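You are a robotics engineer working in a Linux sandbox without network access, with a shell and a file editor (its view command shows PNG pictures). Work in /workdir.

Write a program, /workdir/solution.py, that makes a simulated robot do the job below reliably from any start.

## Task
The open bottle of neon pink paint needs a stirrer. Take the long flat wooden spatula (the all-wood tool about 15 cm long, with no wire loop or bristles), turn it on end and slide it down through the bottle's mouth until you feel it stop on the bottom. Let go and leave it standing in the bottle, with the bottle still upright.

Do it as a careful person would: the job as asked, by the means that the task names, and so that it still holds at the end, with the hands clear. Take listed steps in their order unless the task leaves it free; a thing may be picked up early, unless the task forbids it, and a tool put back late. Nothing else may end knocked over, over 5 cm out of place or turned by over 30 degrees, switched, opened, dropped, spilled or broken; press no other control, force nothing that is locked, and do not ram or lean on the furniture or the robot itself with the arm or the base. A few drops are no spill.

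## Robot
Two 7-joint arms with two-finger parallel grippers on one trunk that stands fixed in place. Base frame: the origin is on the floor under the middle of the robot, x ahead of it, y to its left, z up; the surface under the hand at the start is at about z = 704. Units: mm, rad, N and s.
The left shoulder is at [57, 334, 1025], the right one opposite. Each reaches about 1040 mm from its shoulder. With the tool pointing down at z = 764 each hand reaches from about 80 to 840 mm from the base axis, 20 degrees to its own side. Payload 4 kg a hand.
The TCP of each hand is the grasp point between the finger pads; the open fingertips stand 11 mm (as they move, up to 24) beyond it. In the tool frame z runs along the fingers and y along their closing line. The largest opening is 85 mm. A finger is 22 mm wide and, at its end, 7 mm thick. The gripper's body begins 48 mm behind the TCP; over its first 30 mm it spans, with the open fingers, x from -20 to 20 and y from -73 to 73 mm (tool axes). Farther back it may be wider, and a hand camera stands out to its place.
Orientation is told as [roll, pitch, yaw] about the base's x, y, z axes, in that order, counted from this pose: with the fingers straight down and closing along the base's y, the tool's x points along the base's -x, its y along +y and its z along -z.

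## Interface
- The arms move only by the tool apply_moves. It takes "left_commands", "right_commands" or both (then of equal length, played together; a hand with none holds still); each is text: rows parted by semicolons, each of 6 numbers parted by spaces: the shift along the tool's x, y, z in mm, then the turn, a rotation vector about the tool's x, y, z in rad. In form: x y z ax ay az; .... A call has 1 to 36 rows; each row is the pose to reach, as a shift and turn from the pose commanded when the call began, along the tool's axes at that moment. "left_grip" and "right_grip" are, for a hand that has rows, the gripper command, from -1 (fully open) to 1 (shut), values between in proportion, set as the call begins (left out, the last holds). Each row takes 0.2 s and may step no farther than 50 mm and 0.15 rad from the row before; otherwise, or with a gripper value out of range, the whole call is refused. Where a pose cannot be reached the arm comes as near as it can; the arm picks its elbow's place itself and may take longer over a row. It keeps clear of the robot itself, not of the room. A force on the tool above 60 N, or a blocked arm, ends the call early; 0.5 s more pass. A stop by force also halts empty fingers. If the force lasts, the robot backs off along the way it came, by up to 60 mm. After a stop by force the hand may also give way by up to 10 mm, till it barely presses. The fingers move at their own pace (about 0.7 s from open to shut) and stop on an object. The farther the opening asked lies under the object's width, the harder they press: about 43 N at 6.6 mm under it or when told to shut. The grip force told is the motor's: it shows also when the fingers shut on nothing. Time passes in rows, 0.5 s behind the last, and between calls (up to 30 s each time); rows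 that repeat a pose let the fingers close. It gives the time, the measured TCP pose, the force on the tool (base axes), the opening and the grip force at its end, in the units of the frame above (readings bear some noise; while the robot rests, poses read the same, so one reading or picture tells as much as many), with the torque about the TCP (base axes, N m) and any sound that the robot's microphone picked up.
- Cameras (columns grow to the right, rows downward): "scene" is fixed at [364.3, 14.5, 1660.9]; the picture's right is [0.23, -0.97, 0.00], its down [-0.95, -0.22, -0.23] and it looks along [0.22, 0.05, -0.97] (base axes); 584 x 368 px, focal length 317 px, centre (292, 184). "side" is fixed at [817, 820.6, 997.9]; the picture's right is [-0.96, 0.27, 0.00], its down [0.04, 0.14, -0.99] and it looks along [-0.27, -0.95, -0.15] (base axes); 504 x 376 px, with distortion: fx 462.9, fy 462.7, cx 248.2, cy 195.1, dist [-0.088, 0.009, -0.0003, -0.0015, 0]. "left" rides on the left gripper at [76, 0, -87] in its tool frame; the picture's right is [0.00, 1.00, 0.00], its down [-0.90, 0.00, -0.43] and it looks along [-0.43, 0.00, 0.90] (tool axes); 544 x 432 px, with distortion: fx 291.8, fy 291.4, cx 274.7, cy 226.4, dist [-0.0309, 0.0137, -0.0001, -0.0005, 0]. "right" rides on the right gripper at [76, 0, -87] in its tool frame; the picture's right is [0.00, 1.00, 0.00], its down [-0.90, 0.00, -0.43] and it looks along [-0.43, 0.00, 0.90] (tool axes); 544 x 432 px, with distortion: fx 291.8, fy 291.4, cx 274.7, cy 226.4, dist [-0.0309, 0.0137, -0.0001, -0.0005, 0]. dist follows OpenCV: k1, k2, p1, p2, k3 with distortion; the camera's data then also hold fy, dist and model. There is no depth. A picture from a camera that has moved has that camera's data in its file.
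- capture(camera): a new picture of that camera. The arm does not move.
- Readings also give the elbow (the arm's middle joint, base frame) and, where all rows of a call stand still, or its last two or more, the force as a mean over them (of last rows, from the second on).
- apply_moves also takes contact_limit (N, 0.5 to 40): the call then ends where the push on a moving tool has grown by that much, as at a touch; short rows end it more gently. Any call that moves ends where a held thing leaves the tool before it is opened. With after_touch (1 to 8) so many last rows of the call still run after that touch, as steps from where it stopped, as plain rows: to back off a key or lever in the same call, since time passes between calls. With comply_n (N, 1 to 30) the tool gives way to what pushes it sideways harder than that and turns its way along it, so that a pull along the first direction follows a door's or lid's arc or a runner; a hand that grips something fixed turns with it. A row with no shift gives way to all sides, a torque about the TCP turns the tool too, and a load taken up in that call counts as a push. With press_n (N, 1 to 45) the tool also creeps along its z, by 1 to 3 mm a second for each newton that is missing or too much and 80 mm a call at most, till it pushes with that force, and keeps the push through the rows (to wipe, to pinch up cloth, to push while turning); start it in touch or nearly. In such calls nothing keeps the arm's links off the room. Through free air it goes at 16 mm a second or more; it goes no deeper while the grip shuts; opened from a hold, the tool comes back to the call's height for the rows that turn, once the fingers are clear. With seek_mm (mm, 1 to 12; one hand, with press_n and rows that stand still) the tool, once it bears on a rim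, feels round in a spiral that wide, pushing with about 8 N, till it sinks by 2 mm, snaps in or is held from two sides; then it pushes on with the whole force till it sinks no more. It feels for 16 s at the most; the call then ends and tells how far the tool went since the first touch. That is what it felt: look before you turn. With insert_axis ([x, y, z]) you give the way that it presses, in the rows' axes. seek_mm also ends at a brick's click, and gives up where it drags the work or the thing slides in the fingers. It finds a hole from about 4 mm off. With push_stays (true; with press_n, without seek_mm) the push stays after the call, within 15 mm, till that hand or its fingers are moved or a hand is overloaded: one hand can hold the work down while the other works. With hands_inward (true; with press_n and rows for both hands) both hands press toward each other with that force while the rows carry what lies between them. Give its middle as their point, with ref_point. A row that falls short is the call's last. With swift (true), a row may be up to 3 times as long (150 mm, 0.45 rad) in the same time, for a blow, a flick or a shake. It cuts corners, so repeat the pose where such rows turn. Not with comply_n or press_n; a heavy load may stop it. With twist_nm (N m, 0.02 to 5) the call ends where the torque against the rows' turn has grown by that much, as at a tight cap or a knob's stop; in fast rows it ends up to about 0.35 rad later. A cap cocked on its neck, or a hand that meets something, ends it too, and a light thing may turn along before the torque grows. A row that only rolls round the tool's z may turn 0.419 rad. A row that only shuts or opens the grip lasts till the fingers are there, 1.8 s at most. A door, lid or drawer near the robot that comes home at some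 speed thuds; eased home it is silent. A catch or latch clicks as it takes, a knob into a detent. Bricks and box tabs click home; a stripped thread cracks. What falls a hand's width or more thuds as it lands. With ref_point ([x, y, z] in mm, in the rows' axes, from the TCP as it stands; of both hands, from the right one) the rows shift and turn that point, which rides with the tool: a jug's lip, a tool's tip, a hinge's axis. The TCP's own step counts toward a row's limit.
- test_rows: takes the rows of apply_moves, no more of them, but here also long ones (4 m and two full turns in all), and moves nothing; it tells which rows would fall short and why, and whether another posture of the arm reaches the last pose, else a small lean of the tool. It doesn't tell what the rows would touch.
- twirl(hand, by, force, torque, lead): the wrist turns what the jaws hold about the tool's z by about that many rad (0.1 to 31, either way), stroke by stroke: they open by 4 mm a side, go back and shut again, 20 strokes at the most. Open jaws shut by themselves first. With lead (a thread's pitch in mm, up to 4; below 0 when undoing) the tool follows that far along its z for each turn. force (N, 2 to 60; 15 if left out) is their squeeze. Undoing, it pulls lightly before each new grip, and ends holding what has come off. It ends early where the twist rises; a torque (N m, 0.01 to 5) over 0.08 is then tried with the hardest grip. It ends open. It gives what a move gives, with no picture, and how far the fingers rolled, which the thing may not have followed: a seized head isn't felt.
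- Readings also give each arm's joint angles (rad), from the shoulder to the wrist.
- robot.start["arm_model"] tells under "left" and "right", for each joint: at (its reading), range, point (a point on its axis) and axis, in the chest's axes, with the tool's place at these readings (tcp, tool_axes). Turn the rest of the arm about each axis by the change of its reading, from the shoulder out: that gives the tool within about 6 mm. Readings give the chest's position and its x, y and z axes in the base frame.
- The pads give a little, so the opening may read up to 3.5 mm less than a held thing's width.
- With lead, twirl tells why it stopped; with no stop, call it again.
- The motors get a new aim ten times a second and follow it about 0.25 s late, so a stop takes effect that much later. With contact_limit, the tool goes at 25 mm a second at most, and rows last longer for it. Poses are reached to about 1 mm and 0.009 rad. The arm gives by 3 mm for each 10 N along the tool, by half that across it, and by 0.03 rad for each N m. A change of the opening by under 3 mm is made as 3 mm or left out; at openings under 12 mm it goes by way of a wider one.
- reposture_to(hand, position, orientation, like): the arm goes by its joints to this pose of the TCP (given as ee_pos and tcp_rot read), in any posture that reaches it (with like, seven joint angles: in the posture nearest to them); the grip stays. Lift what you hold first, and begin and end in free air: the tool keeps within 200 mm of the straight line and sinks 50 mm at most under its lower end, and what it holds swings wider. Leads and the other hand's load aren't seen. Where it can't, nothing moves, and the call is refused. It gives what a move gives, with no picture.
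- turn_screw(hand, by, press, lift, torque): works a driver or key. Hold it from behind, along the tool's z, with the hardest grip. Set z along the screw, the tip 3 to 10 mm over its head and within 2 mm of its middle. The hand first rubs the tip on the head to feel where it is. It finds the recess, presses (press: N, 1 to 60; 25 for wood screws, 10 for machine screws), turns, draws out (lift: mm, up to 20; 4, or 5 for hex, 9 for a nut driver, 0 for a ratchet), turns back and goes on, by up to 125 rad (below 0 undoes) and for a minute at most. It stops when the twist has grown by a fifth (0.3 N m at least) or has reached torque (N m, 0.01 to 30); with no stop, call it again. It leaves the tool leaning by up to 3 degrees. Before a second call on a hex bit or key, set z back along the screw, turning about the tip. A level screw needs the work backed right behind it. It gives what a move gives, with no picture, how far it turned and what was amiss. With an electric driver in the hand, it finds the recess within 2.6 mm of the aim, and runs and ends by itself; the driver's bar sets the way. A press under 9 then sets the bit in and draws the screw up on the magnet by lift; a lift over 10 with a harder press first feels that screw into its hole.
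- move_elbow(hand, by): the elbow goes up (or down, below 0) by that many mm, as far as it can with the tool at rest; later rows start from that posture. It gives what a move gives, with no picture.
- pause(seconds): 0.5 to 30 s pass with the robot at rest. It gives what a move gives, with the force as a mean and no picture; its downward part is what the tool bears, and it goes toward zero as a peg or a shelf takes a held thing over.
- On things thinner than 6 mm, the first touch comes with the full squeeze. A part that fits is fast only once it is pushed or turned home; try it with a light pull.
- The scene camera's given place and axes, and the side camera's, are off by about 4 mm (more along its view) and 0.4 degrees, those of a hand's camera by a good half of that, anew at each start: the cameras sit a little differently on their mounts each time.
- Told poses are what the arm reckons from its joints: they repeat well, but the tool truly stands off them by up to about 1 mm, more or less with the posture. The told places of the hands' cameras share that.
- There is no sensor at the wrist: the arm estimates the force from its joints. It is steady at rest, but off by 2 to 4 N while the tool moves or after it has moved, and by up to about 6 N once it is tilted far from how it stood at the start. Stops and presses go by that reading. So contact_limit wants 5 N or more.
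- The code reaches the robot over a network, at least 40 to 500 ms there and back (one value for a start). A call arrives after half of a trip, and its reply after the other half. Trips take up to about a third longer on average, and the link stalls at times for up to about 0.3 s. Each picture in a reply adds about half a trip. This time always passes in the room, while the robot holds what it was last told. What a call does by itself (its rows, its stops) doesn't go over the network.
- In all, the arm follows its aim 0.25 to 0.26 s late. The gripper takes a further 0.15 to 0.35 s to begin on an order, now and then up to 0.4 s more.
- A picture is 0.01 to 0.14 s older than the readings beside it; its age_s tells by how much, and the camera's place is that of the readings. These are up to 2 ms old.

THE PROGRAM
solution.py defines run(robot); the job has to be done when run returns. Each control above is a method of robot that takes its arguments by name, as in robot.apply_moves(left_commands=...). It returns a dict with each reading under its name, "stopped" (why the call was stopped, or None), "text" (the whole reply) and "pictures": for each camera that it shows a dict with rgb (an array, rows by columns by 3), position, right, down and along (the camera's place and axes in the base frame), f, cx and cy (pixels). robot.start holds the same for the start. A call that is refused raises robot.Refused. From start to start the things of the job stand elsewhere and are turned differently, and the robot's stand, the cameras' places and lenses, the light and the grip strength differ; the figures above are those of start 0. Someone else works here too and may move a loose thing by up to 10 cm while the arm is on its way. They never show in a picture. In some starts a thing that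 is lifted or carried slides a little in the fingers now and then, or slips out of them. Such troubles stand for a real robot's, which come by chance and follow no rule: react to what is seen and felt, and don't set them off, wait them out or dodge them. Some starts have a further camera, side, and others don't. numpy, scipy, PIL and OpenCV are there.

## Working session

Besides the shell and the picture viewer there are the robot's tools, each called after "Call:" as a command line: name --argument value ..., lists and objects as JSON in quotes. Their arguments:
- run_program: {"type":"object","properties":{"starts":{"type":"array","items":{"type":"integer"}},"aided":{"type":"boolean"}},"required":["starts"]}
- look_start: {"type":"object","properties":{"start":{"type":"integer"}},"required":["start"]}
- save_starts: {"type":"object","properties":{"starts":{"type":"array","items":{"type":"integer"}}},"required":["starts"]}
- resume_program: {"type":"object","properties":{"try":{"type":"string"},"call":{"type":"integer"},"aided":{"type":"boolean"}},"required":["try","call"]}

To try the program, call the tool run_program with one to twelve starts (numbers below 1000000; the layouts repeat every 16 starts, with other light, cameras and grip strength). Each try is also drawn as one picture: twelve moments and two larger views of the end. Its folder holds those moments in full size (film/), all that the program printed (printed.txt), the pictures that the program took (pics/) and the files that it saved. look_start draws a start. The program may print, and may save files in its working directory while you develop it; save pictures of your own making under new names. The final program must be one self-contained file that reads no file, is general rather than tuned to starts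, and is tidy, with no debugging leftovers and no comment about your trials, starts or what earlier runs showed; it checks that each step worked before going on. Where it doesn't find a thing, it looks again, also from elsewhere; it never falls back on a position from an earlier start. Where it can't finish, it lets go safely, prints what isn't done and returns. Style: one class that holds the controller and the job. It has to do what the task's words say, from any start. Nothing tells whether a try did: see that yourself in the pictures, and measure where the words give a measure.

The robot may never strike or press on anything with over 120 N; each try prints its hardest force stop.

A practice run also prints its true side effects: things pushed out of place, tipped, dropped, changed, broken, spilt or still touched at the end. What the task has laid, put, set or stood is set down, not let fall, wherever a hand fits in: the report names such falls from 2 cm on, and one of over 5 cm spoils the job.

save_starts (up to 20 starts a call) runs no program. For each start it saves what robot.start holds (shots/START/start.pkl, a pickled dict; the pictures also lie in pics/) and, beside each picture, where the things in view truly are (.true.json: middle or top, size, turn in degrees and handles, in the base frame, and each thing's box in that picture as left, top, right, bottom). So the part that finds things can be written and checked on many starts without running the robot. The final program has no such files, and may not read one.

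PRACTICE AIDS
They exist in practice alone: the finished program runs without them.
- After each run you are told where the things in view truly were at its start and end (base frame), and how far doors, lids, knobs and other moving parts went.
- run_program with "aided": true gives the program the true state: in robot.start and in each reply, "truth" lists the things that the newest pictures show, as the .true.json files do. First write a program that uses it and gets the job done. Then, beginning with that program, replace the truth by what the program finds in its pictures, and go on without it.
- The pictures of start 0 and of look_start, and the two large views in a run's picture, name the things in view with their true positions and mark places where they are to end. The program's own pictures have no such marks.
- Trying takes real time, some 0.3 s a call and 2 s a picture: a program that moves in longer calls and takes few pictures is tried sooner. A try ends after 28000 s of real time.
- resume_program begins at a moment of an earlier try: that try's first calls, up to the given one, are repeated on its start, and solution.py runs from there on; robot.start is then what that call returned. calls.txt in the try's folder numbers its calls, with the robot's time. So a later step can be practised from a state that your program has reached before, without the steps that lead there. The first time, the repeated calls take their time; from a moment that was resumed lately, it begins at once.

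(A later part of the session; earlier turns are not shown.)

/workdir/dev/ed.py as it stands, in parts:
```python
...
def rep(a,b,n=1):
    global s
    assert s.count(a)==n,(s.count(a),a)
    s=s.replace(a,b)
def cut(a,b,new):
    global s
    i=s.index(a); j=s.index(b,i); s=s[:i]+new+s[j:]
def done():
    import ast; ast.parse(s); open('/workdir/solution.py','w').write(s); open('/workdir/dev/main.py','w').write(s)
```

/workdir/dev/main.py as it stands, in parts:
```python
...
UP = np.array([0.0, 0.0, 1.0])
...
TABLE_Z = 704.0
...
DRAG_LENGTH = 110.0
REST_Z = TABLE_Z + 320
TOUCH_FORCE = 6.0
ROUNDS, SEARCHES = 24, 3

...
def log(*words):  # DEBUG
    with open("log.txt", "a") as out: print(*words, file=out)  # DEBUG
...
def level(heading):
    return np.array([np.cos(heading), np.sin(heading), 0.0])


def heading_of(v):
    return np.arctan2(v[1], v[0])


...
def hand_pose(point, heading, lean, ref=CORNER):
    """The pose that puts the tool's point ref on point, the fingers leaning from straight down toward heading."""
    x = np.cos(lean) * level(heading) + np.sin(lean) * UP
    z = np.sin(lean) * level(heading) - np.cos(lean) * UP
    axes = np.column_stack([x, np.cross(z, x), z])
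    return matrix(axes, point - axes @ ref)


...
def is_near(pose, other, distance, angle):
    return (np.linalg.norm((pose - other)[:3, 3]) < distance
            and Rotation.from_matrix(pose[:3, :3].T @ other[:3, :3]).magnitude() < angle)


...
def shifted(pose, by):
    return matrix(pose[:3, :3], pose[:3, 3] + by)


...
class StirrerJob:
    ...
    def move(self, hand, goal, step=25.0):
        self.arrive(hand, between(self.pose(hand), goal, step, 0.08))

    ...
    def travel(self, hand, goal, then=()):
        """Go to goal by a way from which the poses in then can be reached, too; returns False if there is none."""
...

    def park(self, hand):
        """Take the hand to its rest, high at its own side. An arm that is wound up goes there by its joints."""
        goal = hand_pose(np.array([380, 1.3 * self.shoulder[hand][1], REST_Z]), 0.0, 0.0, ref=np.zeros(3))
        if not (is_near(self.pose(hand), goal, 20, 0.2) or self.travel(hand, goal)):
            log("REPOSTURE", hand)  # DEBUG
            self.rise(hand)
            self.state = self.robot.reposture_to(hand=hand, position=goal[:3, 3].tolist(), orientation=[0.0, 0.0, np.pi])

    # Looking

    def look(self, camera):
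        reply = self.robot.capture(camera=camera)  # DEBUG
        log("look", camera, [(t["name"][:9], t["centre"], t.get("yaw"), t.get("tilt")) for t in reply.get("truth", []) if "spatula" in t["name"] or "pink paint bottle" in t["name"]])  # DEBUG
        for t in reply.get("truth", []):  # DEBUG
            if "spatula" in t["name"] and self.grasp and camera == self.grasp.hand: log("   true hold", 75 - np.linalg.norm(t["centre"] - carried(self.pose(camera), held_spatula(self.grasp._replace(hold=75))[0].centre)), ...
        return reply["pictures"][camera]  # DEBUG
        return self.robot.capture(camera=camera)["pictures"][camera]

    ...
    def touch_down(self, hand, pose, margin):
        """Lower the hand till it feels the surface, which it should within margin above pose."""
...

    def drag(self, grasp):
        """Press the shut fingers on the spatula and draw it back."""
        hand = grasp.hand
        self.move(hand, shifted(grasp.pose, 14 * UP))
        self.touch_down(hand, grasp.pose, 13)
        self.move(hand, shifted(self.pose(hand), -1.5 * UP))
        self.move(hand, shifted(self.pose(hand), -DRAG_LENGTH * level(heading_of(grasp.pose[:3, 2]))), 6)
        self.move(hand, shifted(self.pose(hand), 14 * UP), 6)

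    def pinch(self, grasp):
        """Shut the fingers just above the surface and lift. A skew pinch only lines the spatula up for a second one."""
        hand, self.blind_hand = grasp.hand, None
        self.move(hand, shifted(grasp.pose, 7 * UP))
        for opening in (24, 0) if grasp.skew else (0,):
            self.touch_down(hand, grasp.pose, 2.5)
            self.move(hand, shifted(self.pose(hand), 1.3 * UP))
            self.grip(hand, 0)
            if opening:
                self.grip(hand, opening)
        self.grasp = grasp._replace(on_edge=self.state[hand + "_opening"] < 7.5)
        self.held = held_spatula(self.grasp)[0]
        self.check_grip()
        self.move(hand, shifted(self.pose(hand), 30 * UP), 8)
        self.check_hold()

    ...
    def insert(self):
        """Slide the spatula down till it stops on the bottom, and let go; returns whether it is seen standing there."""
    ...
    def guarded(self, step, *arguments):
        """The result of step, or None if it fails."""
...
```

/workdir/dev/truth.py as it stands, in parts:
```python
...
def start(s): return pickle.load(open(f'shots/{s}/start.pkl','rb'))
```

```bash
cd /workdir; sed -n 896,920p solution.py; ls runs; tail -n 60 runs/014_start26/log.txt | cut -c1-420; cat dev/ed.py
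```

```text
        try:
            return step(*arguments)
        except (RuntimeError, self.robot.Refused) as trouble:
            print("Trouble:", trouble)
            log("TROUBLE", trouble)  # DEBUG
            return None

    def run(self):
        np.set_printoptions(precision=1, suppress=True, linewidth=200)  # DEBUG
        done = any(self.guarded(self.attempt) for _ in range(ROUNDS) if self.searches < SEARCHES)
        for put_away in (self.lay_down, self.set_down):
            if self.grasp:
                self.guarded(put_away)
        for hand in HANDS:
            self.guarded(self.park, hand)
        print("The spatula stands in the bottle." if done else "Not done: the spatula does not stand in the bottle.")


def run(robot):
    StirrerJob(robot).run()
002_start2
003_start2
004_start2
007_start0
007_start13
007_start3
007_start6
008_start1
008_start10
008_start13
008_start3
008_start5
008_start6
009_start10
009_start11
009_start3
009_start5
009_start7
009_start8
010_start5
011_start4
011_start5
011_start6
011_start9
012_start12
012_start14
012_start5
012_start6
012_start9
013_start16
013_start17
013_start18
013_start19
013_start23
013_start26
013_start31
013_start33
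014_start26
test right right hand would fall short: row 1, 2, 3, 4, 5, 6, 7, 8, 9, 10, 11, 12, 13, 14, 15, 16, 17, 18, 19, 20, 21, 22, 23, 24, 25 (row 1: the arm would meet the other arm; short by 26.0 mm and 0.0 rad; another posture of the arm reaches the last pose)
test right right hand would fall short: row 1, 2, 3, 4, 5, 6, 7, 8, 27, 28, 29, 30, 31, 32, 33, 34, 35, 36 (row 1: the arm would meet the other arm; short by 26.0 mm and 0.0 rad; another posture of the arm reaches the last pose)
REPOSTURE right
   t 450.4 right corner [460.3 237.7 840.6] F [-0.9, 0.0, -0.7] open 0.0 35.6 q [ 1.1  1.  -0.4  1.4  1.6  1.2 -2.2]  
TROUBLE the right arm did not get where it was sent (out of reach)
test right right hand would fall short: row 1, 2, 3, 4, 5, 6, 7, 8, 9, 10, 11, 12, 13, 14, 15, 16, 17, 18, 19, 20, 21, 22, 23, 24, 25 (row 1: the arm would meet the other arm; short by 26.0 mm and 0.0 rad; another posture of the arm reaches the last pose)
test right right hand would fall short: row 1, 2, 3, 4, 5, 6, 7, 8, 27, 28, 29, 30, 31, 32, 33, 34, 35, 36 (row 1: the arm would meet the other arm; short by 26.0 mm and 0.0 rad; another posture of the arm reaches the last pose)
REPOSTURE right
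   t 451.9 right corner [460.4 237.7 840.6] F [-0.8, 0.1, -0.9] open 0.0 35.4 q [ 1.1  1.  -0.4  1.4  1.6  1.2 -2.2]  
TROUBLE the right arm did not get where it was sent (out of reach)
test right right hand would fall short: row 1, 2, 3, 4, 5, 6, 7, 8, 9, 10, 11, 12, 13, 14, 15, 16, 17, 18, 19, 20, 21, 22, 23, 24, 25 (row 1: the arm would meet the other arm; short by 26.0 mm and 0.0 rad; another posture of the arm reaches the last pose)
test right right hand would fall short: row 1, 2, 3, 4, 5, 6, 7, 8, 27, 28, 29, 30, 31, 32, 33, 34, 35, 36 (row 1: the arm would meet the other arm; short by 26.0 mm and 0.0 rad; another posture of the arm reaches the last pose)
REPOSTURE right
   t 453.3 right corner [460.4 237.7 840.6] F [-0.9, 0.0, -0.6] open 0.0 35.0 q [ 1.1  1.  -0.4  1.4  1.6  1.2 -2.2]  
TROUBLE the right arm did not get where it was sent (out of reach)
test right right hand would fall short: row 1, 2, 3, 4, 5, 6, 7, 8, 9, 10, 11, 12, 13, 14, 15, 16, 17, 18, 19, 20, 21, 22, 23, 24, 25 (row 1: the arm would meet the other arm; short by 26.0 mm and 0.0 rad; another posture of the arm reaches the last pose)
test right right hand would fall short: row 1, 2, 3, 4, 5, 6, 7, 8, 27, 28, 29, 30, 31, 32, 33, 34, 35, 36 (row 1: the arm would meet the other arm; short by 26.0 mm and 0.0 rad; another posture of the arm reaches the last pose)
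REPOSTURE right
   t 454.8 right corner [460.3 237.7 840.6] F [-1.2, -0.1, -0.8] open 0.0 35.8 q [ 1.1  1.  -0.4  1.4  1.6  1.2 -2.2]  
TROUBLE the right arm did not get where it was sent (out of reach)
test right right hand would fall short: row 1, 2, 3, 4, 5, 6, 7, 8, 9, 10, 11, 12, 13, 14, 15, 16, 17, 18, 19, 20, 21, 22, 23, 24, 25 (row 1: the arm would meet the other arm; short by 26.0 mm and 0.0 rad; another posture of the arm reaches the last pose)
test right right hand would fall short: row 1, 2, 3, 4, 5, 6, 7, 8, 27, 28, 29, 30, 31, 32, 33, 34, 35, 36 (row 1: the arm would meet the other arm; short by 26.0 mm and 0.0 rad; another posture of the arm reaches the last pose)
REPOSTURE right
   t 456.2 right corner [460.4 237.7 840.6] F [-0.8, 0.0, -0.8] open 0.0 35.5 q [ 1.1  1.  -0.4  1.4  1.6  1.2 -2.2]  
TROUBLE the right arm did not get where it was sent (out of reach)
test right right hand would fall short: row 1, 2, 3, 4, 5, 6, 7, 8, 9, 10, 11, 12, 13, 14, 15, 16, 17, 18, 19, 20, 21, 22, 23, 24, 25 (row 1: the arm would meet the other arm; short by 26.0 mm and 0.0 rad; another posture of the arm reaches the last pose)
test right right hand would fall short: row 1, 2, 3, 4, 5, 6, 7, 8, 27, 28, 29, 30, 31, 32, 33, 34, 35, 36 (row 1: the arm would meet the other arm; short by 26.0 mm and 0.0 rad; another posture of the arm reaches the last pose)
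REPOSTURE right
   t 457.7 right corner [460.4 237.7 840.6] F [-0.9, -0.1, -0.8] open 0.0 35.3 q [ 1.1  1.  -0.4  1.4  1.6  1.2 -2.2]  
TROUBLE the right arm did not get where it was sent (out of reach)
test right right hand would fall short: row 1, 2, 3, 4, 5, 6, 7, 8, 9, 10, 11, 12, 13, 14, 15, 16, 17, 18, 19, 20, 21, 22, 23, 24, 25 (row 1: the arm would meet the other arm; short by 26.0 mm and 0.0 rad; another posture of the arm reaches the last pose)
test right right hand would fall short: row 1, 2, 3, 4, 5, 6, 7, 8, 27, 28, 29, 30, 31, 32, 33, 34, 35, 36 (row 1: the arm would meet the other arm; short by 26.0 mm and 0.0 rad; another posture of the arm reaches the last pose)
REPOSTURE right
   t 459.1 right corner [460.4 237.7 840.6] F [-0.7, 0.1, -0.7] open 0.0 35.5 q [ 1.1  1.  -0.4  1.4  1.6  1.2 -2.2]  
TROUBLE the right arm did not get where it was sent (out of reach)
test right right hand would fall short: row 1, 2, 3, 4, 5, 6, 7, 8, 9, 10, 11, 12, 13, 14, 15, 16, 17, 18, 19, 20, 21, 22, 23, 24, 25 (row 1: the arm would meet the other arm; short by 26.0 mm and 0.0 rad; another posture of the arm reaches the last pose)
test right right hand would fall short: row 1, 2, 3, 4, 5, 6, 7, 8, 27, 28, 29, 30, 31, 32, 33, 34, 35, 36 (row 1: the arm would meet the other arm; short by 26.0 mm and 0.0 rad; another posture of the arm reaches the last pose)
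REPOSTURE right
   t 460.7 right corner [460.3 237.7 840.6] F [-0.9, 0.0, -0.8] open 0.0 35.2 q [ 1.1  1.  -0.4  1.4  1.6  1.2 -2.2]  
TROUBLE the right arm did not get where it was sent (out of reach)
test right right hand would fall short: row 1, 2, 3, 4, 5, 6, 7, 8, 9, 10, 11, 12, 13, 14, 15, 16, 17, 18, 19, 20, 21, 22, 23, 24, 25 (row 1: the arm would meet the other arm; short by 26.0 mm and 0.0 rad; another posture of the arm reaches the last pose)
test right right hand would fall short: row 1, 2, 3, 4, 5, 6, 7, 8, 27, 28, 29, 30, 31, 32, 33, 34, 35, 36 (row 1: the arm would meet the other arm; short by 26.0 mm and 0.0 rad; another posture of the arm reaches the last pose)
REPOSTURE right
   t 462.2 right corner [460.4 237.7 840.6] F [-0.9, -0.1, -1.1] open 0.0 35.5 q [ 1.1  1.  -0.4  1.4  1.6  1.2 -2.2]  
TROUBLE the right arm did not get where it was sent (out of reach)
test right right hand would fall short: row 1, 2, 3, 4, 5, 6, 7, 8, 9, 10, 11, 12, 13, 14, 15, 16, 17, 18, 19, 20, 21, 22, 23, 24, 25 (row 1: the arm would meet the other arm; short by 26.0 mm and 0.0 rad; another posture of the arm reaches the last pose)
test right right hand would fall short: row 1, 2, 3, 4, 5, 6, 7, 8, 27, 28, 29, 30, 31, 32, 33, 34, 35, 36 (row 1: the arm would meet the other arm; short by 26.0 mm and 0.0 rad; another posture of the arm reaches the last pose)
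REPOSTURE right
   t 463.7 right corner [460.4 237.7 840.6] F [-1.0, -0.1, -0.7] open 0.0 34.7 q [ 1.1  1.  -0.4  1.4  1.6  1.2 -2.2]  
TROUBLE the right arm did not get where it was sent (out of reach)
test right right hand would fall short: row 1, 2, 3, 4, 5, 6, 7, 8, 9, 10, 11, 12, 13, 14, 15, 16, 17, 18, 19, 20, 21, 22, 23, 24, 25 (row 1: the arm would meet the other arm; short by 26.0 mm and 0.0 rad; another posture of the arm reaches the last pose)
test right right hand would fall short: row 1, 2, 3, 4, 5, 6, 7, 8, 27, 28, 29, 30, 31, 32, 33, 34, 35, 36 (row 1: the arm would meet the other arm; short by 26.0 mm and 0.0 rad; another posture of the arm reaches the last pose)
REPOSTURE right
   t 465.2 right corner [460.4 237.7 840.6] F [-0.9, -0.1, -0.9] open 0.0 35.2 q [ 1.1  1.  -0.4  1.4  1.6  1.2 -2.2]  
TROUBLE the right arm did not get where it was sent (out of reach)
test right right hand would fall short: row 1, 2, 3, 4, 5, 6, 7, 8, 9, 10, 11, 12, 13, 14, 15, 16, 17, 18, 19, 20, 21, 22, 23, 24, 25 (row 1: the arm would meet the other arm; short by 26.0 mm and 0.0 rad; another posture of the arm reaches the last pose)
test right right hand would fall short: row 1, 2, 3, 4, 5, 6, 7, 8, 27, 28, 29, 30, 31, 32, 33, 34, 35, 36 (row 1: the arm would meet the other arm; short by 26.0 mm and 0.0 rad; another posture of the arm reaches the last pose)
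REPOSTURE right
   t 466.7 right corner [460.4 237.7 840.6] F [-1.0, 0.1, -1.1] open 0.0 35.0 q [ 1.1  1.  -0.4  1.4  1.6  1.2 -2.2]  
TROUBLE the right arm did not get where it was sent (out of reach)
s=open('/workdir/solution.py').read()
def rep(a,b,n=1):
    global s
    assert s.count(a)==n,(s.count(a),a)
    s=s.replace(a,b)
def cut(a,b,new):
    global s
    i=s.index(a); j=s.index(b,i); s=s[:i]+new+s[j:]
def done():
    import ast; ast.parse(s); open('/workdir/solution.py','w').write(s); open('/workdir/dev/main.py','w').write(s)
```

```bash
cd /workdir; grep -n "" runs/014_start26/log.txt | head -n 130 | cut -c1-260
```

```text
1:look scene [('wooden mo', [689.0, 242.0, 707.0], -87.0, 0), ('neon pink', [434.0, -96.0, 766.0], 27.0, 0)]
2:bottle [(0.81, array([430.1, -92.1, 704. ]))]
3:plate [820. 195. 780.]
4:stick 0.053 [ 774. -109.  785.]
5:stick 0.044 [663.4 220.  785. ]
6:stick 0.017 [817.   13.4 785. ]
7:stick 0.016 [ 623.1 -293.4  785. ]
8:stick 0.016 [1013.2  322.7  785. ]
9:stick 0.013 [ 841.5 -104.5  785. ]
10:   t 321.4 right corner [592.3 269.4 765.9] F [-0.8, -0.2, -0.8] open 36.7 0.0 q [ 1.   1.3 -0.4  1.1  1.8  1.1 -2.1]  
11:hover ('right', False, 45.0) [57. 90.] DRAG
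12:   t 324.1 right corner [592.  268.9 765. ] F [-0.8, 0.0, -1.5] open 0.0 35.2 q [ 1.   1.3 -0.4  1.1  1.8  1.1 -2.1]  
13:look right [('wooden mo', [689.0, 242.0, 707.0], -87.0, 0)]
14:stick 0.059 [686.6 240.6 709. ]
15:stick 0.016 [685.5 298.6 709. ]
16:stick 0.015 [694.6 175.  709. ]
17:stick 0.014 [844.2 140.1 709. ]
18:lying False [(0.811, array([683.6, 242.1, 713.7]), 93.8), (0.72, array([685.1, 236.6, 712.3]), -85.9)]
19:lying True [(0.486, array([685.2, 242.4, 715.3]), 94.3), (0.519, array([687. , 238.8, 713.6]), -84.8)]
20:-> centre [687.  243.5 709. ]  0.81
21:   t 327.4 right corner [684.1 273.2 718.2] F [-1.3, 0.4, -0.5] open 0.0 35.8 q [ 0.9  1.5 -0.5  0.7  1.7  1.  -1.8]  
22:look right [('wooden mo', [689.0, 242.0, 707.0], -87.0, 0)]
23:stick 0.033 [688.  233.5 709. ]
24:lying False [(0.753, array([686.6, 241.5, 710.8]), 93.3), (0.675, array([687.5, 235.5, 709.5]), -86.2)]
25:lying True [(0.45, array([687.5, 242.7, 713.6]), 93.4), (0.466, array([689.2, 238.5, 710.3]), -85.2)]
26:-> centre [687.2 242.1 709. ]  0.75
27:   t 329.6 right corner [686.9 272.2 717.6] F [-0.6, 0.4, -0.3] open 0.0 35.3 q [ 0.9  1.5 -0.4  0.7  1.7  1.  -1.9]  
28:   t 333.2 right corner [685.8 272.3 710.1] F [-1.9, 0.2, 1.4] open 0.0 35.0 q [ 0.9  1.5 -0.4  0.7  1.7  1.  -1.9] stopped in row 14 (right hand): the force on the tool changed by as much as was asked; the commanded pose now  
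29:   t 334.2 right corner [686.  272.5 710. ] F [-2.5, -0.4, 2.5] open 0.0 35.7 q [ 0.9  1.5 -0.4  0.7  1.7  1.  -1.9]  
30:   t 338.8 right corner [576.2 265.8 708.6] F [-0.9, 0.1, -2.1] open 0.0 35.1 q [ 1.   1.4 -0.4  1.   1.8  1.1 -2.2]  
31:   t 340.1 right corner [576.8 265.9 722.3] F [-0.4, 0.3, -1.6] open 0.0 35.3 q [ 1.   1.4 -0.4  1.   1.7  1.1 -2.2]  
32:   t 341.9 right corner [492.1 260.3 787.4] F [-1.8, 0.4, -1.2] open 0.0 35.5 q [ 1.1  1.2 -0.5  1.2  1.7  1.2 -2.2]  
33:look right [('wooden mo', [677.0, 241.0, 707.0], -87.0, 0)]
34:stick 0.049 [674.9 244.2 709. ]
35:stick 0.014 [681.4 175.2 709. ]
36:stick 0.013 [890.7 228.6 709. ]
37:stick 0.013 [673.2 308.  709. ]
38:lying False [(0.599, array([670. , 241.4, 714.8]), 94.8), (0.559, array([670.7, 236.8, 715.1]), -85.3)]
39:lying True [(0.422, array([674.6, 240.5, 713.2]), 94.4), (0.446, array([675.1, 238.7, 712.7]), -84.0)]
40:-> centre [676.1 243.1 709. ]  0.6
41:   t 349.6 right corner [ 370.2 -435.6 1001.8] F [0.0, -0.9, -0.9] open 0.0 35.8 q [-1.3  0.3 -1.1  1.8  0.2  1.2  0. ]  
42:   t 353.8 left corner [592.6 287.4 764. ] F [-2.3, -0.7, 0.4] open 35.9 0.1 q [-2.8 -1.2 -2.2  2.3 -2.4  1.7  2.6]  
43:hover ('left', False, 70.0) [57. 60.] DRAG
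44:   t 356.2 left corner [592.3 287.3 764.1] F [-2.0, -0.9, 0.6] open 0.0 34.6 q [-2.8 -1.2 -2.2  2.3 -2.4  1.7  2.6]  
45:look left [('wooden mo', [677.0, 241.0, 707.0], -87.0, 0)]
46:stick 0.06 [678.4 235.2 709. ]
47:stick 0.015 [676.2 303.1 709. ]
48:stick 0.014 [686.1 163.6 709. ]
49:lying False [(0.883, array([675.8, 241. , 712.8]), 93.7), (0.791, array([677.4, 235. , 711.1]), -86.1)]
50:lying True [(0.482, array([680.7, 239. , 710. ]), 93.5), (0.505, array([681.8, 238.2, 708.5]), -85.1)]
51:-> centre [678.3 241.2 709. ]  0.88
52:   t 359.7 left corner [677.9 245.6 717.8] F [-1.6, -0.2, 0.6] open 0.0 35.2 q [-2.7 -1.3 -2.3  2.  -2.5  1.4  2.4]  
53:look left [('wooden mo', [677.0, 241.0, 707.0], -87.0, 0)]
54:stick 0.024 [680.7 229.3 709. ]
55:stick 0.013 [686.9 169.6 709. ]
56:lying False [(0.482, array([679.7, 234.4, 704.5]), 93.3), (0.36, array([680.1, 226.4, 704.7]), -86.6)]
57:lying True [(0.316, array([680.9, 238.3, 710.1]), 92.5), (0.357, array([683.6, 205.2, 705.9]), -87.3)]
58:-> centre [678.5 233.  709. ]  0.48
59:   t 361.8 left corner [678.8 238.8 718.2] F [-1.5, 0.4, 0.1] open 0.0 35.1 q [-2.7 -1.3 -2.3  2.  -2.5  1.4  2.4]  
60:   t 365.0 left corner [678.1 237.8 710.7] F [-2.7, 0.2, 1.4] open 0.0 35.2 q [-2.7 -1.3 -2.3  2.  -2.5  1.4  2.5] stopped in row 12 (left hand): the force on the tool changed by as much as was asked; the commanded pose now l 
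61:   t 365.9 left corner [678.3 237.8 710.7] F [-3.8, -0.3, 3.5] open 0.0 34.1 q [-2.7 -1.3 -2.3  2.  -2.5  1.4  2.4]  
62:   t 370.5 left corner [580.  288.1 708.7] F [0.0, -1.0, 0.5] open 0.0 34.9 q [-2.8 -1.4 -2.3  2.3 -2.5  1.8  2.6]  
63:   t 371.8 left corner [580.  287.9 723.2] F [-0.6, -0.1, 1.5] open 0.0 35.4 q [-2.8 -1.4 -2.3  2.3 -2.4  1.8  2.6]  
64:   t 373.6 left corner [505.1 325.  788.3] F [-1.6, -1.8, -0.6] open 0.0 34.8 q [-3.  -1.3 -2.   2.5 -2.1  2.   2.9]  
65:look left [('wooden mo', [664.0, 247.0, 707.0], -87.0, 0)]
66:stick 0.056 [666.1 246.8 709. ]
67:stick 0.016 [664.3 297.8 709. ]
68:stick 0.013 [891.3 173.2 709. ]
69:stick 0.013 [672.3 183.3 709. ]
70:lying False [(0.759, array([658. , 249.5, 717.1]), 93.5), (0.679, array([659.7, 243.1, 715.5]), -86.4)]
71:lying True [(0.487, array([664.7, 246.5, 713.3]), 93.2), (0.503, array([664.1, 245.7, 713.9]), -85.0)]
72:-> centre [665.4 248.8 709. ]  0.76
73:   t 378.8 left corner [368.6 435.9 999.5] F [-1.8, -0.2, -1.6] open 0.0 35.2 q [-2.5 -0.9 -1.2  1.8 -0.8  1.7  1.4]  
74:   t 385.8 right corner [572.7 248.7 764.7] F [-0.4, 0.3, -0.7] open 0.0 35.2 q [ 1.   1.2 -0.4  1.2  1.7  1.1 -2.2]  
75:hover ('right', False, 70.0) [57. 90.] DRAG
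76:   t 387.6 right corner [573.  248.5 764.6] F [-0.3, 0.4, -0.6] open 0.0 34.9 q [ 1.   1.2 -0.4  1.2  1.7  1.1 -2.2]  
77:look right [('wooden mo', [664.0, 247.0, 707.0], -87.0, 0)]
78:stick 0.057 [662.7 236.4 709. ]
79:stick 0.017 [661.2 298.9 709. ]
80:stick 0.013 [670.8 172.5 709. ]
81:stick 0.013 [869.5 231.9 709. ]
82:lying False [(0.791, array([660. , 246.4, 712.8]), 93.5), (0.707, array([661.2, 241. , 711.7]), -86.1)]
83:lying True [(0.369, array([665.7, 243.5, 704.3]), 97.6), (0.511, array([664. , 244. , 711.5]), -85.0)]
84:-> centre [662.6 248.  709. ]  0.79
85:   t 391.1 right corner [662.1 251.8 717.5] F [-1.8, 0.2, -1.4] open 0.0 35.2 q [ 0.9  1.4 -0.4  0.9  1.7  1.  -2. ]  
86:look right [('wooden mo', [664.0, 247.0, 707.0], -87.0, 0)]
87:stick 0.033 [663.7 238.1 709. ]
88:stick 0.013 [670.8 178.4 709. ]
89:lying False [(0.759, array([662.3, 245.7, 710. ]), 93.1), (0.649, array([661.9, 239. , 712. ]), -86.6)]
90:lying True [(0.447, array([663.7, 247.1, 712. ]), 93.2), (0.462, array([665. , 243.4, 709.9]), -85.7)]
91:-> centre [662.6 246.2 709. ]  0.76
92:   t 393.2 right corner [662.6 251.4 717.7] F [-1.4, 0.4, -1.6] open 0.0 35.4 q [ 0.9  1.4 -0.4  0.9  1.7  1.  -2. ]  
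93:   t 396.8 right corner [662.2 252.  710.2] F [-0.9, -0.1, -0.1] open 0.0 34.1 q [ 0.9  1.4 -0.4  0.9  1.7  1.  -2. ] stopped in row 14 (right hand): the force on the tool changed by as much as was asked; the commanded pose now  
94:   t 397.8 right corner [662.3 252.3 710.1] F [-1.5, -0.6, 1.2] open 0.0 34.3 q [ 0.9  1.4 -0.4  0.9  1.7  1.  -2. ]  
95:   t 402.3 right corner [552.9 245.6 708.6] F [-0.3, 0.5, -0.8] open 0.0 35.4 q [ 1.   1.3 -0.4  1.2  1.7  1.1 -2.3]  
96:   t 403.7 right corner [553.  245.8 722.9] F [-1.0, 0.8, -1.6] open 0.0 34.9 q [ 1.   1.3 -0.4  1.2  1.7  1.1 -2.3]  
97:   t 405.4 right corner [468.8 241.5 787.5] F [-1.3, 0.8, -1.6] open 0.0 35.3 q [ 1.1  1.1 -0.4  1.4  1.6  1.2 -2.3]  
98:look right [('wooden mo', [655.0, 246.0, 707.0], -87.0, 0), ('neon pink', [434.0, -96.0, 766.0], 27.0, 0)]
99:stick 0.05 [653.5 239.  709. ]
100:lying False [(0.636, array([649.8, 246.1, 713.8]), 95.2), (0.575, array([653.2, 241.8, 711.3]), -84.5)]
101:lying True [(0.415, array([654.9, 245.7, 711.7]), 94.9), (0.44, array([653.7, 243.4, 712.3]), -83.8)]
102:-> centre [654.9 247.9 709. ]  0.64
103:   t 408.5 right corner [562.7 244.  762.8] F [-0.2, 0.7, -1.5] open 0.0 35.2 q [ 1.   1.2 -0.4  1.2  1.7  1.1 -2.2]  
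104:hover ('right', False, 70.0) [57. 90.] DRAG
105:   t 410.2 right corner [562.7 244.  763.4] F [-0.1, 0.8, -1.3] open 0.0 34.8 q [ 1.   1.2 -0.4  1.2  1.7  1.1 -2.2]  
106:look right [('wooden mo', [655.0, 246.0, 707.0], -87.0, 0)]
107:stick 0.057 [654.  237.8 709. ]
108:stick 0.016 [652.6 298.  709. ]
109:stick 0.013 [661.8 174.  709. ]
110:lying False [(0.76, array([650.7, 244.9, 713.6]), 94.0), (0.675, array([647.1, 235.7, 719.2]), -85.8)]
111:lying True [(0.472, array([653.6, 246.1, 713.2]), 94.6), (0.499, array([655.7, 243.1, 710.9]), -84.3)]
112:-> centre [653.9 246.9 709. ]  0.76
113:   t 413.6 right corner [653.2 252.4 717.2] F [-1.6, -0.4, 0.0] open 0.0 35.4 q [ 0.9  1.4 -0.4  0.9  1.7  1.  -2. ]  
114:look right [('wooden mo', [655.0, 246.0, 707.0], -87.0, 0)]
115:stick 0.033 [654.8 238.9 709. ]
116:stick 0.014 [661.1 183.1 709. ]
117:lying False [(0.769, array([653.4, 245. , 710.2]), 93.6), (0.659, array([653.3, 237.8, 711.5]), -86.0)]
118:lying True [(0.377, array([653.5, 238.6, 698.7]), 95.0), (0.454, array([656.9, 243.9, 708.3]), -85.1)]
119:-> centre [653.8 245.6 709. ]  0.77
120:   t 415.7 right corner [653.8 250.9 719.4] F [-1.0, -1.1, -0.3] open 0.0 35.0 q [ 0.9  1.4 -0.4  0.9  1.7  1.  -2.1]  
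121:   t 419.7 right corner [654.2 251.2 710.5] F [-1.2, -0.6, 0.6] open 0.0 35.5 q [ 0.9  1.4 -0.3  0.9  1.7  1.  -2.1] stopped in row 16 (right hand): the force on the tool changed by as much as was asked; the commanded pose now  
122:   t 420.6 right corner [654.1 250.9 710.4] F [-1.7, -1.5, 2.4] open 0.0 33.8 q [ 0.9  1.4 -0.4  0.9  1.7  1.  -2. ]  
123:   t 425.1 right corner [543.8 243.  708.2] F [-0.6, 0.7, -1.4] open 0.0 35.7 q [ 1.   1.3 -0.4  1.2  1.7  1.1 -2.3]  
124:   t 426.5 right corner [543.9 242.9 722. ] F [-0.3, 0.4, -0.5] open 0.0 36.0 q [ 1.   1.3 -0.4  1.2  1.7  1.1 -2.3]  
125:   t 428.2 right corner [459.5 238.4 787.2] F [-0.5, 0.5, -0.5] open 0.0 35.8 q [ 1.1  1.1 -0.4  1.4  1.6  1.2 -2.3]  
126:look right [('wooden mo', [649.0, 245.0, 707.0], -87.0, 0), ('neon pink', [434.0, -96.0, 766.0], 27.0, 0)]
127:stick 0.051 [647.  236.1 709. ]
128:stick 0.014 [641.8 287.1 709. ]
129:lying False [(0.634, array([643.3, 244.7, 713.8]), 95.3), (0.568, array([645.5, 239.7, 712.4]), -84.5)]
130:lying True [(0.425, array([647.3, 245. , 712.3]), 95.4), (0.455, array([647.5, 242.2, 711.9]), -83.6)]
```

View /workdir/runs/014_start26/film.png

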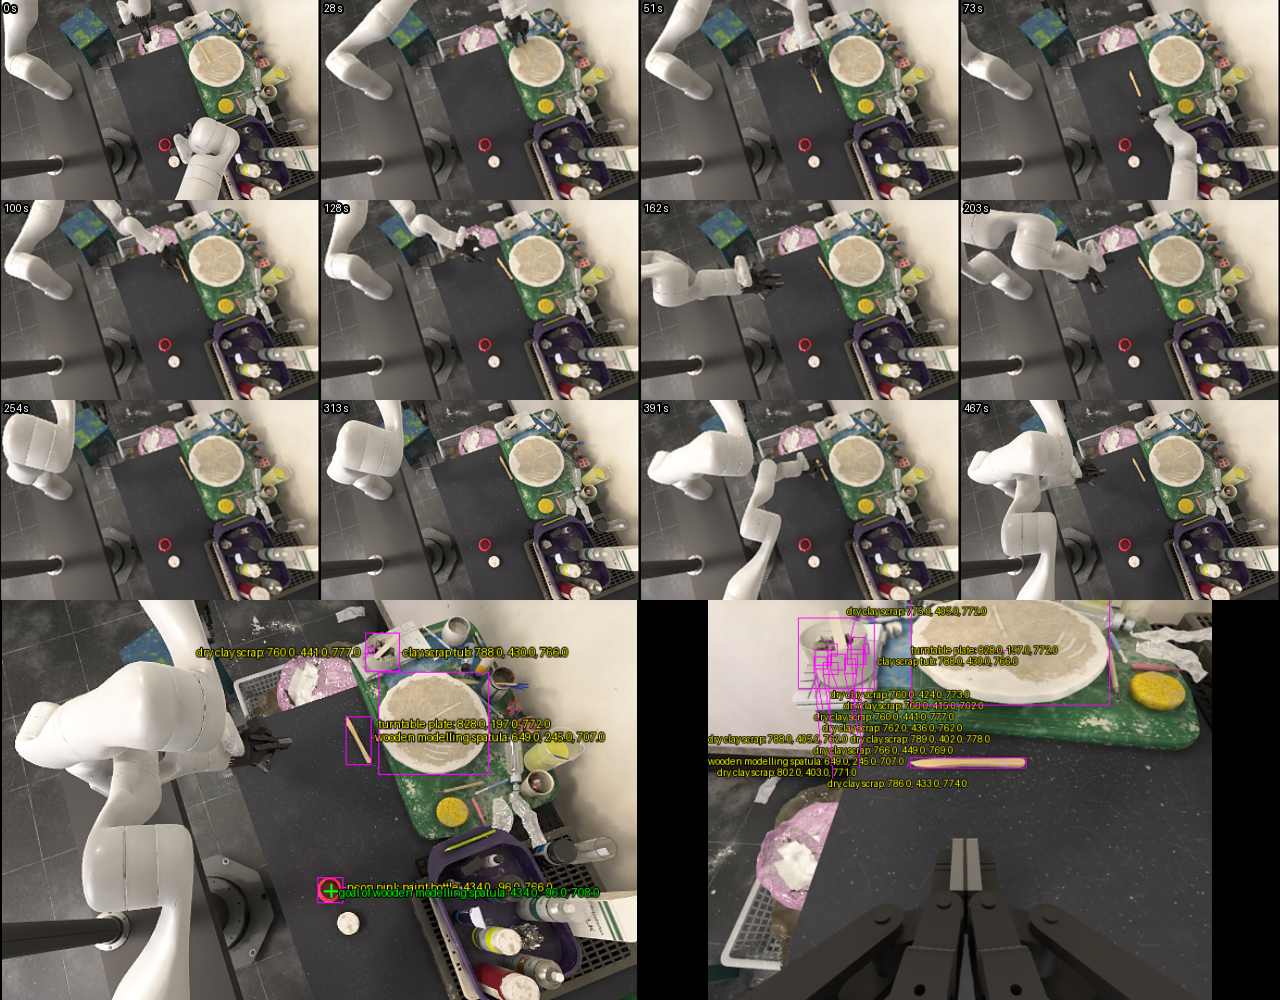

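```bash
cd /workdir; grep -hE "corner \[ ?3[67][0-9]\.[0-9]? +-?4[23][0-9]\.[0-9]? +(99[0-9]|100[0-9])" runs/01[2-4]*/log.txt | sed -E 's/.* (left|right) corner.* q (\[[^]]*\]).*/\1 \2/' | sort | uniq -c | sort -k2,2 -k1,1nr | head -70; python - <<E
import pickle
for s in (0,26,5):
    d=pickle.load(open(f'/workdir/shots/{s}/start.pkl','rb'))
    print(d['left_joint angles'],d['right_joint angles'],d['left_elbow'],d['right_elbow'])
print(d['arm_model']['left'])
E
```

```text
      3 left [-0.5  0.1 -0.2  1.8  0.   1.2  0.3]
      2 left [ 0.   0.1  0.4  1.8 -0.   1.2  0.4]
      2 left [-0.2  0.1  0.2  1.8 -0.   1.2  0.3]
      2 left [-0.7  0.1 -0.4  1.8  0.   1.2  0.3]
      2 left [-2.4 -0.7 -1.3  1.8 -0.7  1.6  1.2]
      1 left [ 0.3  0.1  0.7  1.8 -0.1  1.2  0.4]
      1 left [ 0.4  0.1  0.8  1.9  3.1 -1.2 -2.7]
      1 left [-0.   0.1  0.3  1.8 -0.   1.2  0.4]
      1 left [-0.1  0.1  0.2  1.8 -0.   1.2  0.4]
      1 left [-0.1  0.1  0.3  1.8 -0.   1.2  0.4]
      1 left [-0.2  0.1  0.1  1.8 -0.   1.2  0.3]
      1 left [-0.4  0.1 -0.1  1.8  0.   1.2  0.3]
      1 left [-0.5  0.1 -0.1  1.8  0.   1.2  0.3]
      1 left [-0.6  0.1 -0.3  1.8  0.   1.2  0.3]
      1 left [-0.6  0.1 -0.4  1.8  0.   1.2  0.3]
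      1 left [-0.7  0.1 -0.4  1.8  0.1  1.2  0.3]
      1 left [-0.7  0.1 -0.5  1.8  0.1  1.2  0.3]
      1 left [-0.8  0.1 -0.5  1.8  0.1  1.2  0.2]
      1 left [-0.8  0.1 -0.6  1.8  0.1  1.2  0.2]
      1 left [-0.9  0.1 -0.6  1.8  0.1  1.2  0.2]
      1 left [-0.9  0.1 -0.7  1.8  0.1  1.2  0.2]
      1 left [-1.   0.2 -0.8  1.8  0.1  1.2  0.2]
      1 left [-1.1  0.2 -0.9  1.8  0.1  1.2  0.2]
      1 left [-1.2  0.2 -1.   1.8  0.2  1.2  0.1]
      1 left [-2.4 -0.7 -1.3  1.8 -0.7  1.5  1.2]
      1 left [-2.5 -0.3 -1.8  1.8 -0.3  1.3  0.7]
      1 left [-2.5 -0.7 -1.3  1.8 -0.7  1.6  1.2]
      1 left [-2.5 -0.7 -1.3  1.8 -0.7  1.6  1.3]
      1 left [-2.5 -0.8 -1.2  1.8 -0.7  1.7  1.3]
      1 left [-2.5 -0.9 -1.2  1.8 -0.8  1.7  1.4]
      1 left [-2.6 -0.2 -2.   1.8 -0.2  1.2  0.6]
      1 left [-2.7 -0.2 -2.1  1.8 -0.2  1.2  0.6]
      4 right [-0.3  0.1  0.   1.8 -0.   1.2  0.3]
      4 right [-0.4  0.1 -0.1  1.8  0.   1.2  0.3]
      2 right [-2.4 -0.5 -1.5  1.8 -0.5  1.4  1. ]
      2 right [-2.5 -0.3 -1.8  1.8 -0.3  1.3  0.7]
      1 right [ 0.   0.1  0.4  1.8 -0.   1.2  0.4]
      1 right [ 0.5  0.1  0.9  1.9 -0.1  1.2  0.5]
      1 right [-0.   0.1  0.3  1.8 -0.   1.2  0.4]
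      1 right [-0.1  0.1  0.2  1.8 -0.   1.2  0.4]
      1 right [-0.1  0.1  0.3  1.8 -0.   1.2  0.4]
      1 right [-0.2  0.1  0.1  1.8 -0.   1.2  0.3]
      1 right [-0.3  0.1  0.1  1.8 -0.   1.2  0.3]
      1 right [-0.3  0.1 -0.   1.8  0.   1.2  0.3]
      1 right [-0.3  0.1 -0.   1.8 -0.   1.2  0.3]
      1 right [-0.4  0.1 -0.   1.8  0.   1.2  0.3]
      1 right [-0.9  0.2 -0.7  1.8  0.1  1.2  0.2]
      1 right [-1.   0.2 -0.7  1.8  0.1  1.2  0.2]
      1 right [-1.3  0.3 -1.1  1.8  0.2  1.2  0. ]
      1 right [-1.4  0.5 -1.5  1.8  0.5  1.4 -0.3]
      1 right [-1.4  0.5 -1.6  1.8  0.5  1.4 -0.3]
      1 right [-2.6 -0.2 -2.   1.8 -0.2  1.2  0.6]
      1 right [-2.7 -0.2 -2.1  1.8 -0.2  1.2  0.6]
[-0.599, 0.737, -1.161, 1.592, 0.698, 1.283, 2.464] [-0.171, 0.539, -0.806, 1.395, 0.389, 1.368, 2.499] [285.0, 493.9, 1340.1] [268.0, -373.1, 1387.9]
[-0.782, 0.787, -1.288, 1.602, 0.771, 1.351, 2.531] [0.012, 0.672, -0.661, 1.466, 0.431, 1.154, 2.398] [262.1, 544.0, 1325.9] [319.1, -333.0, 1357.0]
[-0.157, 0.541, -0.756, 1.459, 0.375, 1.29, 2.51] [-0.012, 0.59, -0.707, 1.321, 0.377, 1.365, 2.457] [269.1, 370.0, 1388.0] [290.0, -339.8, 1377.1]
{'at': [-0.15708, 0.54088, -0.7559, 1.45875, 0.3749, 1.2891, 2.51066], 'range': [[-3.05433, 3.05433], [-2.19911, 2.19911], [-3.05433, 3.05433], [0.03491, 2.53073], [-3.05433, 3.05433], [-2.04204, 2.04204], [-3.05433, 3.05433]], 'point': [[60.0, 330.0, -128.4], [59.2, 335.3, 0.0], [165.2, 358.5, 180.3], [269.2, 370.3, 362.9], [427.9, 246.9, 307.6], [510.0, 186.7, 278.3], [509.9, 186.2, 110.8]], 'axis': [[0.0, 0.0, -1.0], [-0.1564, 0.9877, 0.0], [0.5086, 0.0805, 0.8572], [0.467, 0.8107, -0.3532], [0.7757, -0.5673, -0.2765], [0.59, 0.8074, -0.0013], [0.0005, -0.002, -1.0]], 'slides': [False, False, False, False, False, False, False],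 'tcp': [510.0, 185.9, -31.2], 'tool_axes': [[-1.0, 0.0, -0.0005], [0.0, 1.0, -0.002], [0.0005, -0.002, -1.0]]}
```

```bash
cd /workdir; python - <<'E'
import sys; sys.path.insert(0,'/workdir/dev')
from ed import *
rep('''REST_Z = TABLE_Z + 320
''','''REST_Z = TABLE_Z + 320
REST_JOINTS = np.array([-0.35, 0.1, 0.0, 1.8, 0.0, 1.2, 0.3])
''')
cut('''    def park(self, hand):''','''    # Looking
''','''    def unwind(self, hand, position):
        """Go by the joints to the posture of rest, in which the elbow is out of the other arm's way."""
        log("REPOSTURE", hand)  # DEBUG
        self.state = self.robot.reposture_to(hand=hand, position=position.tolist(), orientation=[0.0, 0.0, np.pi],
                                             like=REST_JOINTS.tolist())
        log("   t", self.state["time"], np.array(self.state[hand + "_joint angles"]), self.state["stopped"], self.state[hand + "_ee_pos"])  # DEBUG

    def park(self, hand):
        """Take the hand to its rest, high at its own side."""
        goal = hand_pose(np.array([380, 1.3 * self.shoulder[hand][1], REST_Z]), 0.0, 0.0, ref=np.zeros(3))
        if not (is_near(self.pose(hand), goal, 20, 0.2) or self.travel(hand, goal)):
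            self.guarded(self.rise, hand)
            self.unwind(hand, goal[:3, 3])
        elif np.abs(self.state[hand + "_joint angles"] - REST_JOINTS).max() > 1.7:
            self.guarded(self.unwind, hand, goal[:3, 3])

''')
cut('''    def drag(self, grasp):''','''    def pinch(self, grasp):''','''    def drag(self, grasp):
        """Put the shut fingers down behind the spatula, or on it if there is no room, and draw it back."""
        hand, ahead = grasp.hand, level(heading_of(grasp.pose[:3, 2]))
        for behind in (12 / abs(np.sin(grasp.skew)), 4):
            pose = shifted(grasp.pose, behind * ahead)
            self.move(hand, shifted(pose, 24 * UP))
            self.touch_down(hand, pose, 22)
            if self.pose(hand)[2, 3] < pose[2, 3] + 9:
                break
        self.move(hand, shifted(self.pose(hand), -(DRAG_LENGTH + behind) * ahead), 6)
        self.move(hand, shifted(self.pose(hand), 14 * UP), 6)

''')
done()
E
sed -n 150,170p runs/013_start26/calls.txt
```

```text
150 287.8 s apply_moves
151 288.0 s test_rows
152 292.8 s apply_moves
153 294.9 s apply_moves
154 295.1 s capture
155 296.6 s capture
156 298.0 s capture
157 299.4 s test_rows
158 304.2 s apply_moves
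159 304.5 s test_rows
160 307.8 s apply_moves
161 308.1 s capture
162 309.3 s test_rows
163 312.6 s apply_moves
```

Call:
resume_program --try "013_start26" --call 163 --aided true

```text
start 26: the program ran to its end; ended at 455 s after 66 calls; force stops 0; side effects: none; picture: runs/015_start26/film.png
truly, at the start (base frame, mm): wooden modelling spatula middle [783.0, 264.0, 783.0], turned -87.0 degrees; pink paint top [434.0, -96.0, 708.0], turned 27.0 degrees; neon pink paint bottle middle [434.0, -96.0, 766.0], turned 27.0 degrees; neon pink paint cap middle [450.0, -180.0, 715.0], turned -90.0 degrees; blue paint tube middle [690.0, -256.0, 813.0], turned -98.0 degrees; white tissue ball middle [695.0, -192.0, 770.0], turned -90.0 degrees; black pastel box middle [748.0, -163.0, 770.0], turned -78.0 degrees; lime pencil middle [765.0, -110.0, 803.0], turned 0.0 degrees; neon yellow paint cap middle [722.0, -317.0, 854.0], turned -90.0 degrees; dark purple paint cap middle [785.0, -230.0, 845.0], turned -90.0 degrees; glue cap middle [798.0, -168.0, 825.0], turned -90.0 degrees; neon yellow paint bottle middle [722.0, -317.0, 800.0], turned -90.0 degrees; dark purple paint bottle middle [785.0, -230.0, 794.0], turned -90.0 degrees; crimson paint cap middle [690.0, -393.0, 894.0], turned -90.0 degrees; small glue bottle middle [798.0, -168.0, 782.0], turned -90.0 degrees; dry clay scrap middle [760.0, 424.0, 773.0], turned -155.0 degrees
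truly, at the end (base frame, mm): wooden modelling spatula middle [431.0, -90.0, 782.0], turned 96.0 degrees; pink paint top [434.0, -96.0, 708.0], turned 27.0 degrees; crimson paint cap middle [690.0, -393.0, 894.0], turned -90.0 degrees; crimson paint bottle middle [690.0, -393.0, 821.0], turned -90.0 degrees; brown jar lid middle [634.0, -593.0, 772.0], turned -90.0 degrees; neon yellow paint cap middle [722.0, -317.0, 854.0], turned -90.0 degrees; neon pink paint cap middle [450.0, -180.0, 715.0], turned -90.0 degrees; fixative spray button middle [762.0, -394.0, 902.0], slid to -0.0 (shut 0.0, open 3.0); brown slip jar middle [634.0, -593.0, 740.0], turned -90.0 degrees; blue paint tube middle [690.0, -256.0, 813.0], turned -98.0 degrees; neon yellow paint bottle middle [722.0, -317.0, 800.0], turned -90.0 degrees; neon pink paint bottle middle [434.0, -96.0, 766.0], turned 27.0 degrees; white eraser middle [445.0, -728.0, 710.0], turned 5.0 degrees; fixative spray middle [762.0, -394.0, 814.0], turned -98.0 degrees; purple pastel block middle [505.0, -730.0, 713.0], turned -10.0 degrees
truly, parts that move: fixative spray button slides from 0 (shut) to 3 (open) mm: -0 at the start, -0 to -0 on the way, -0 at the end; turntable plate turns from 0 (shut) to 360 (open) degrees: 2.5 at the start, 2.5 to 2.5 on the way, 2.5 at the end
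The spatula stands in the bottle.
```

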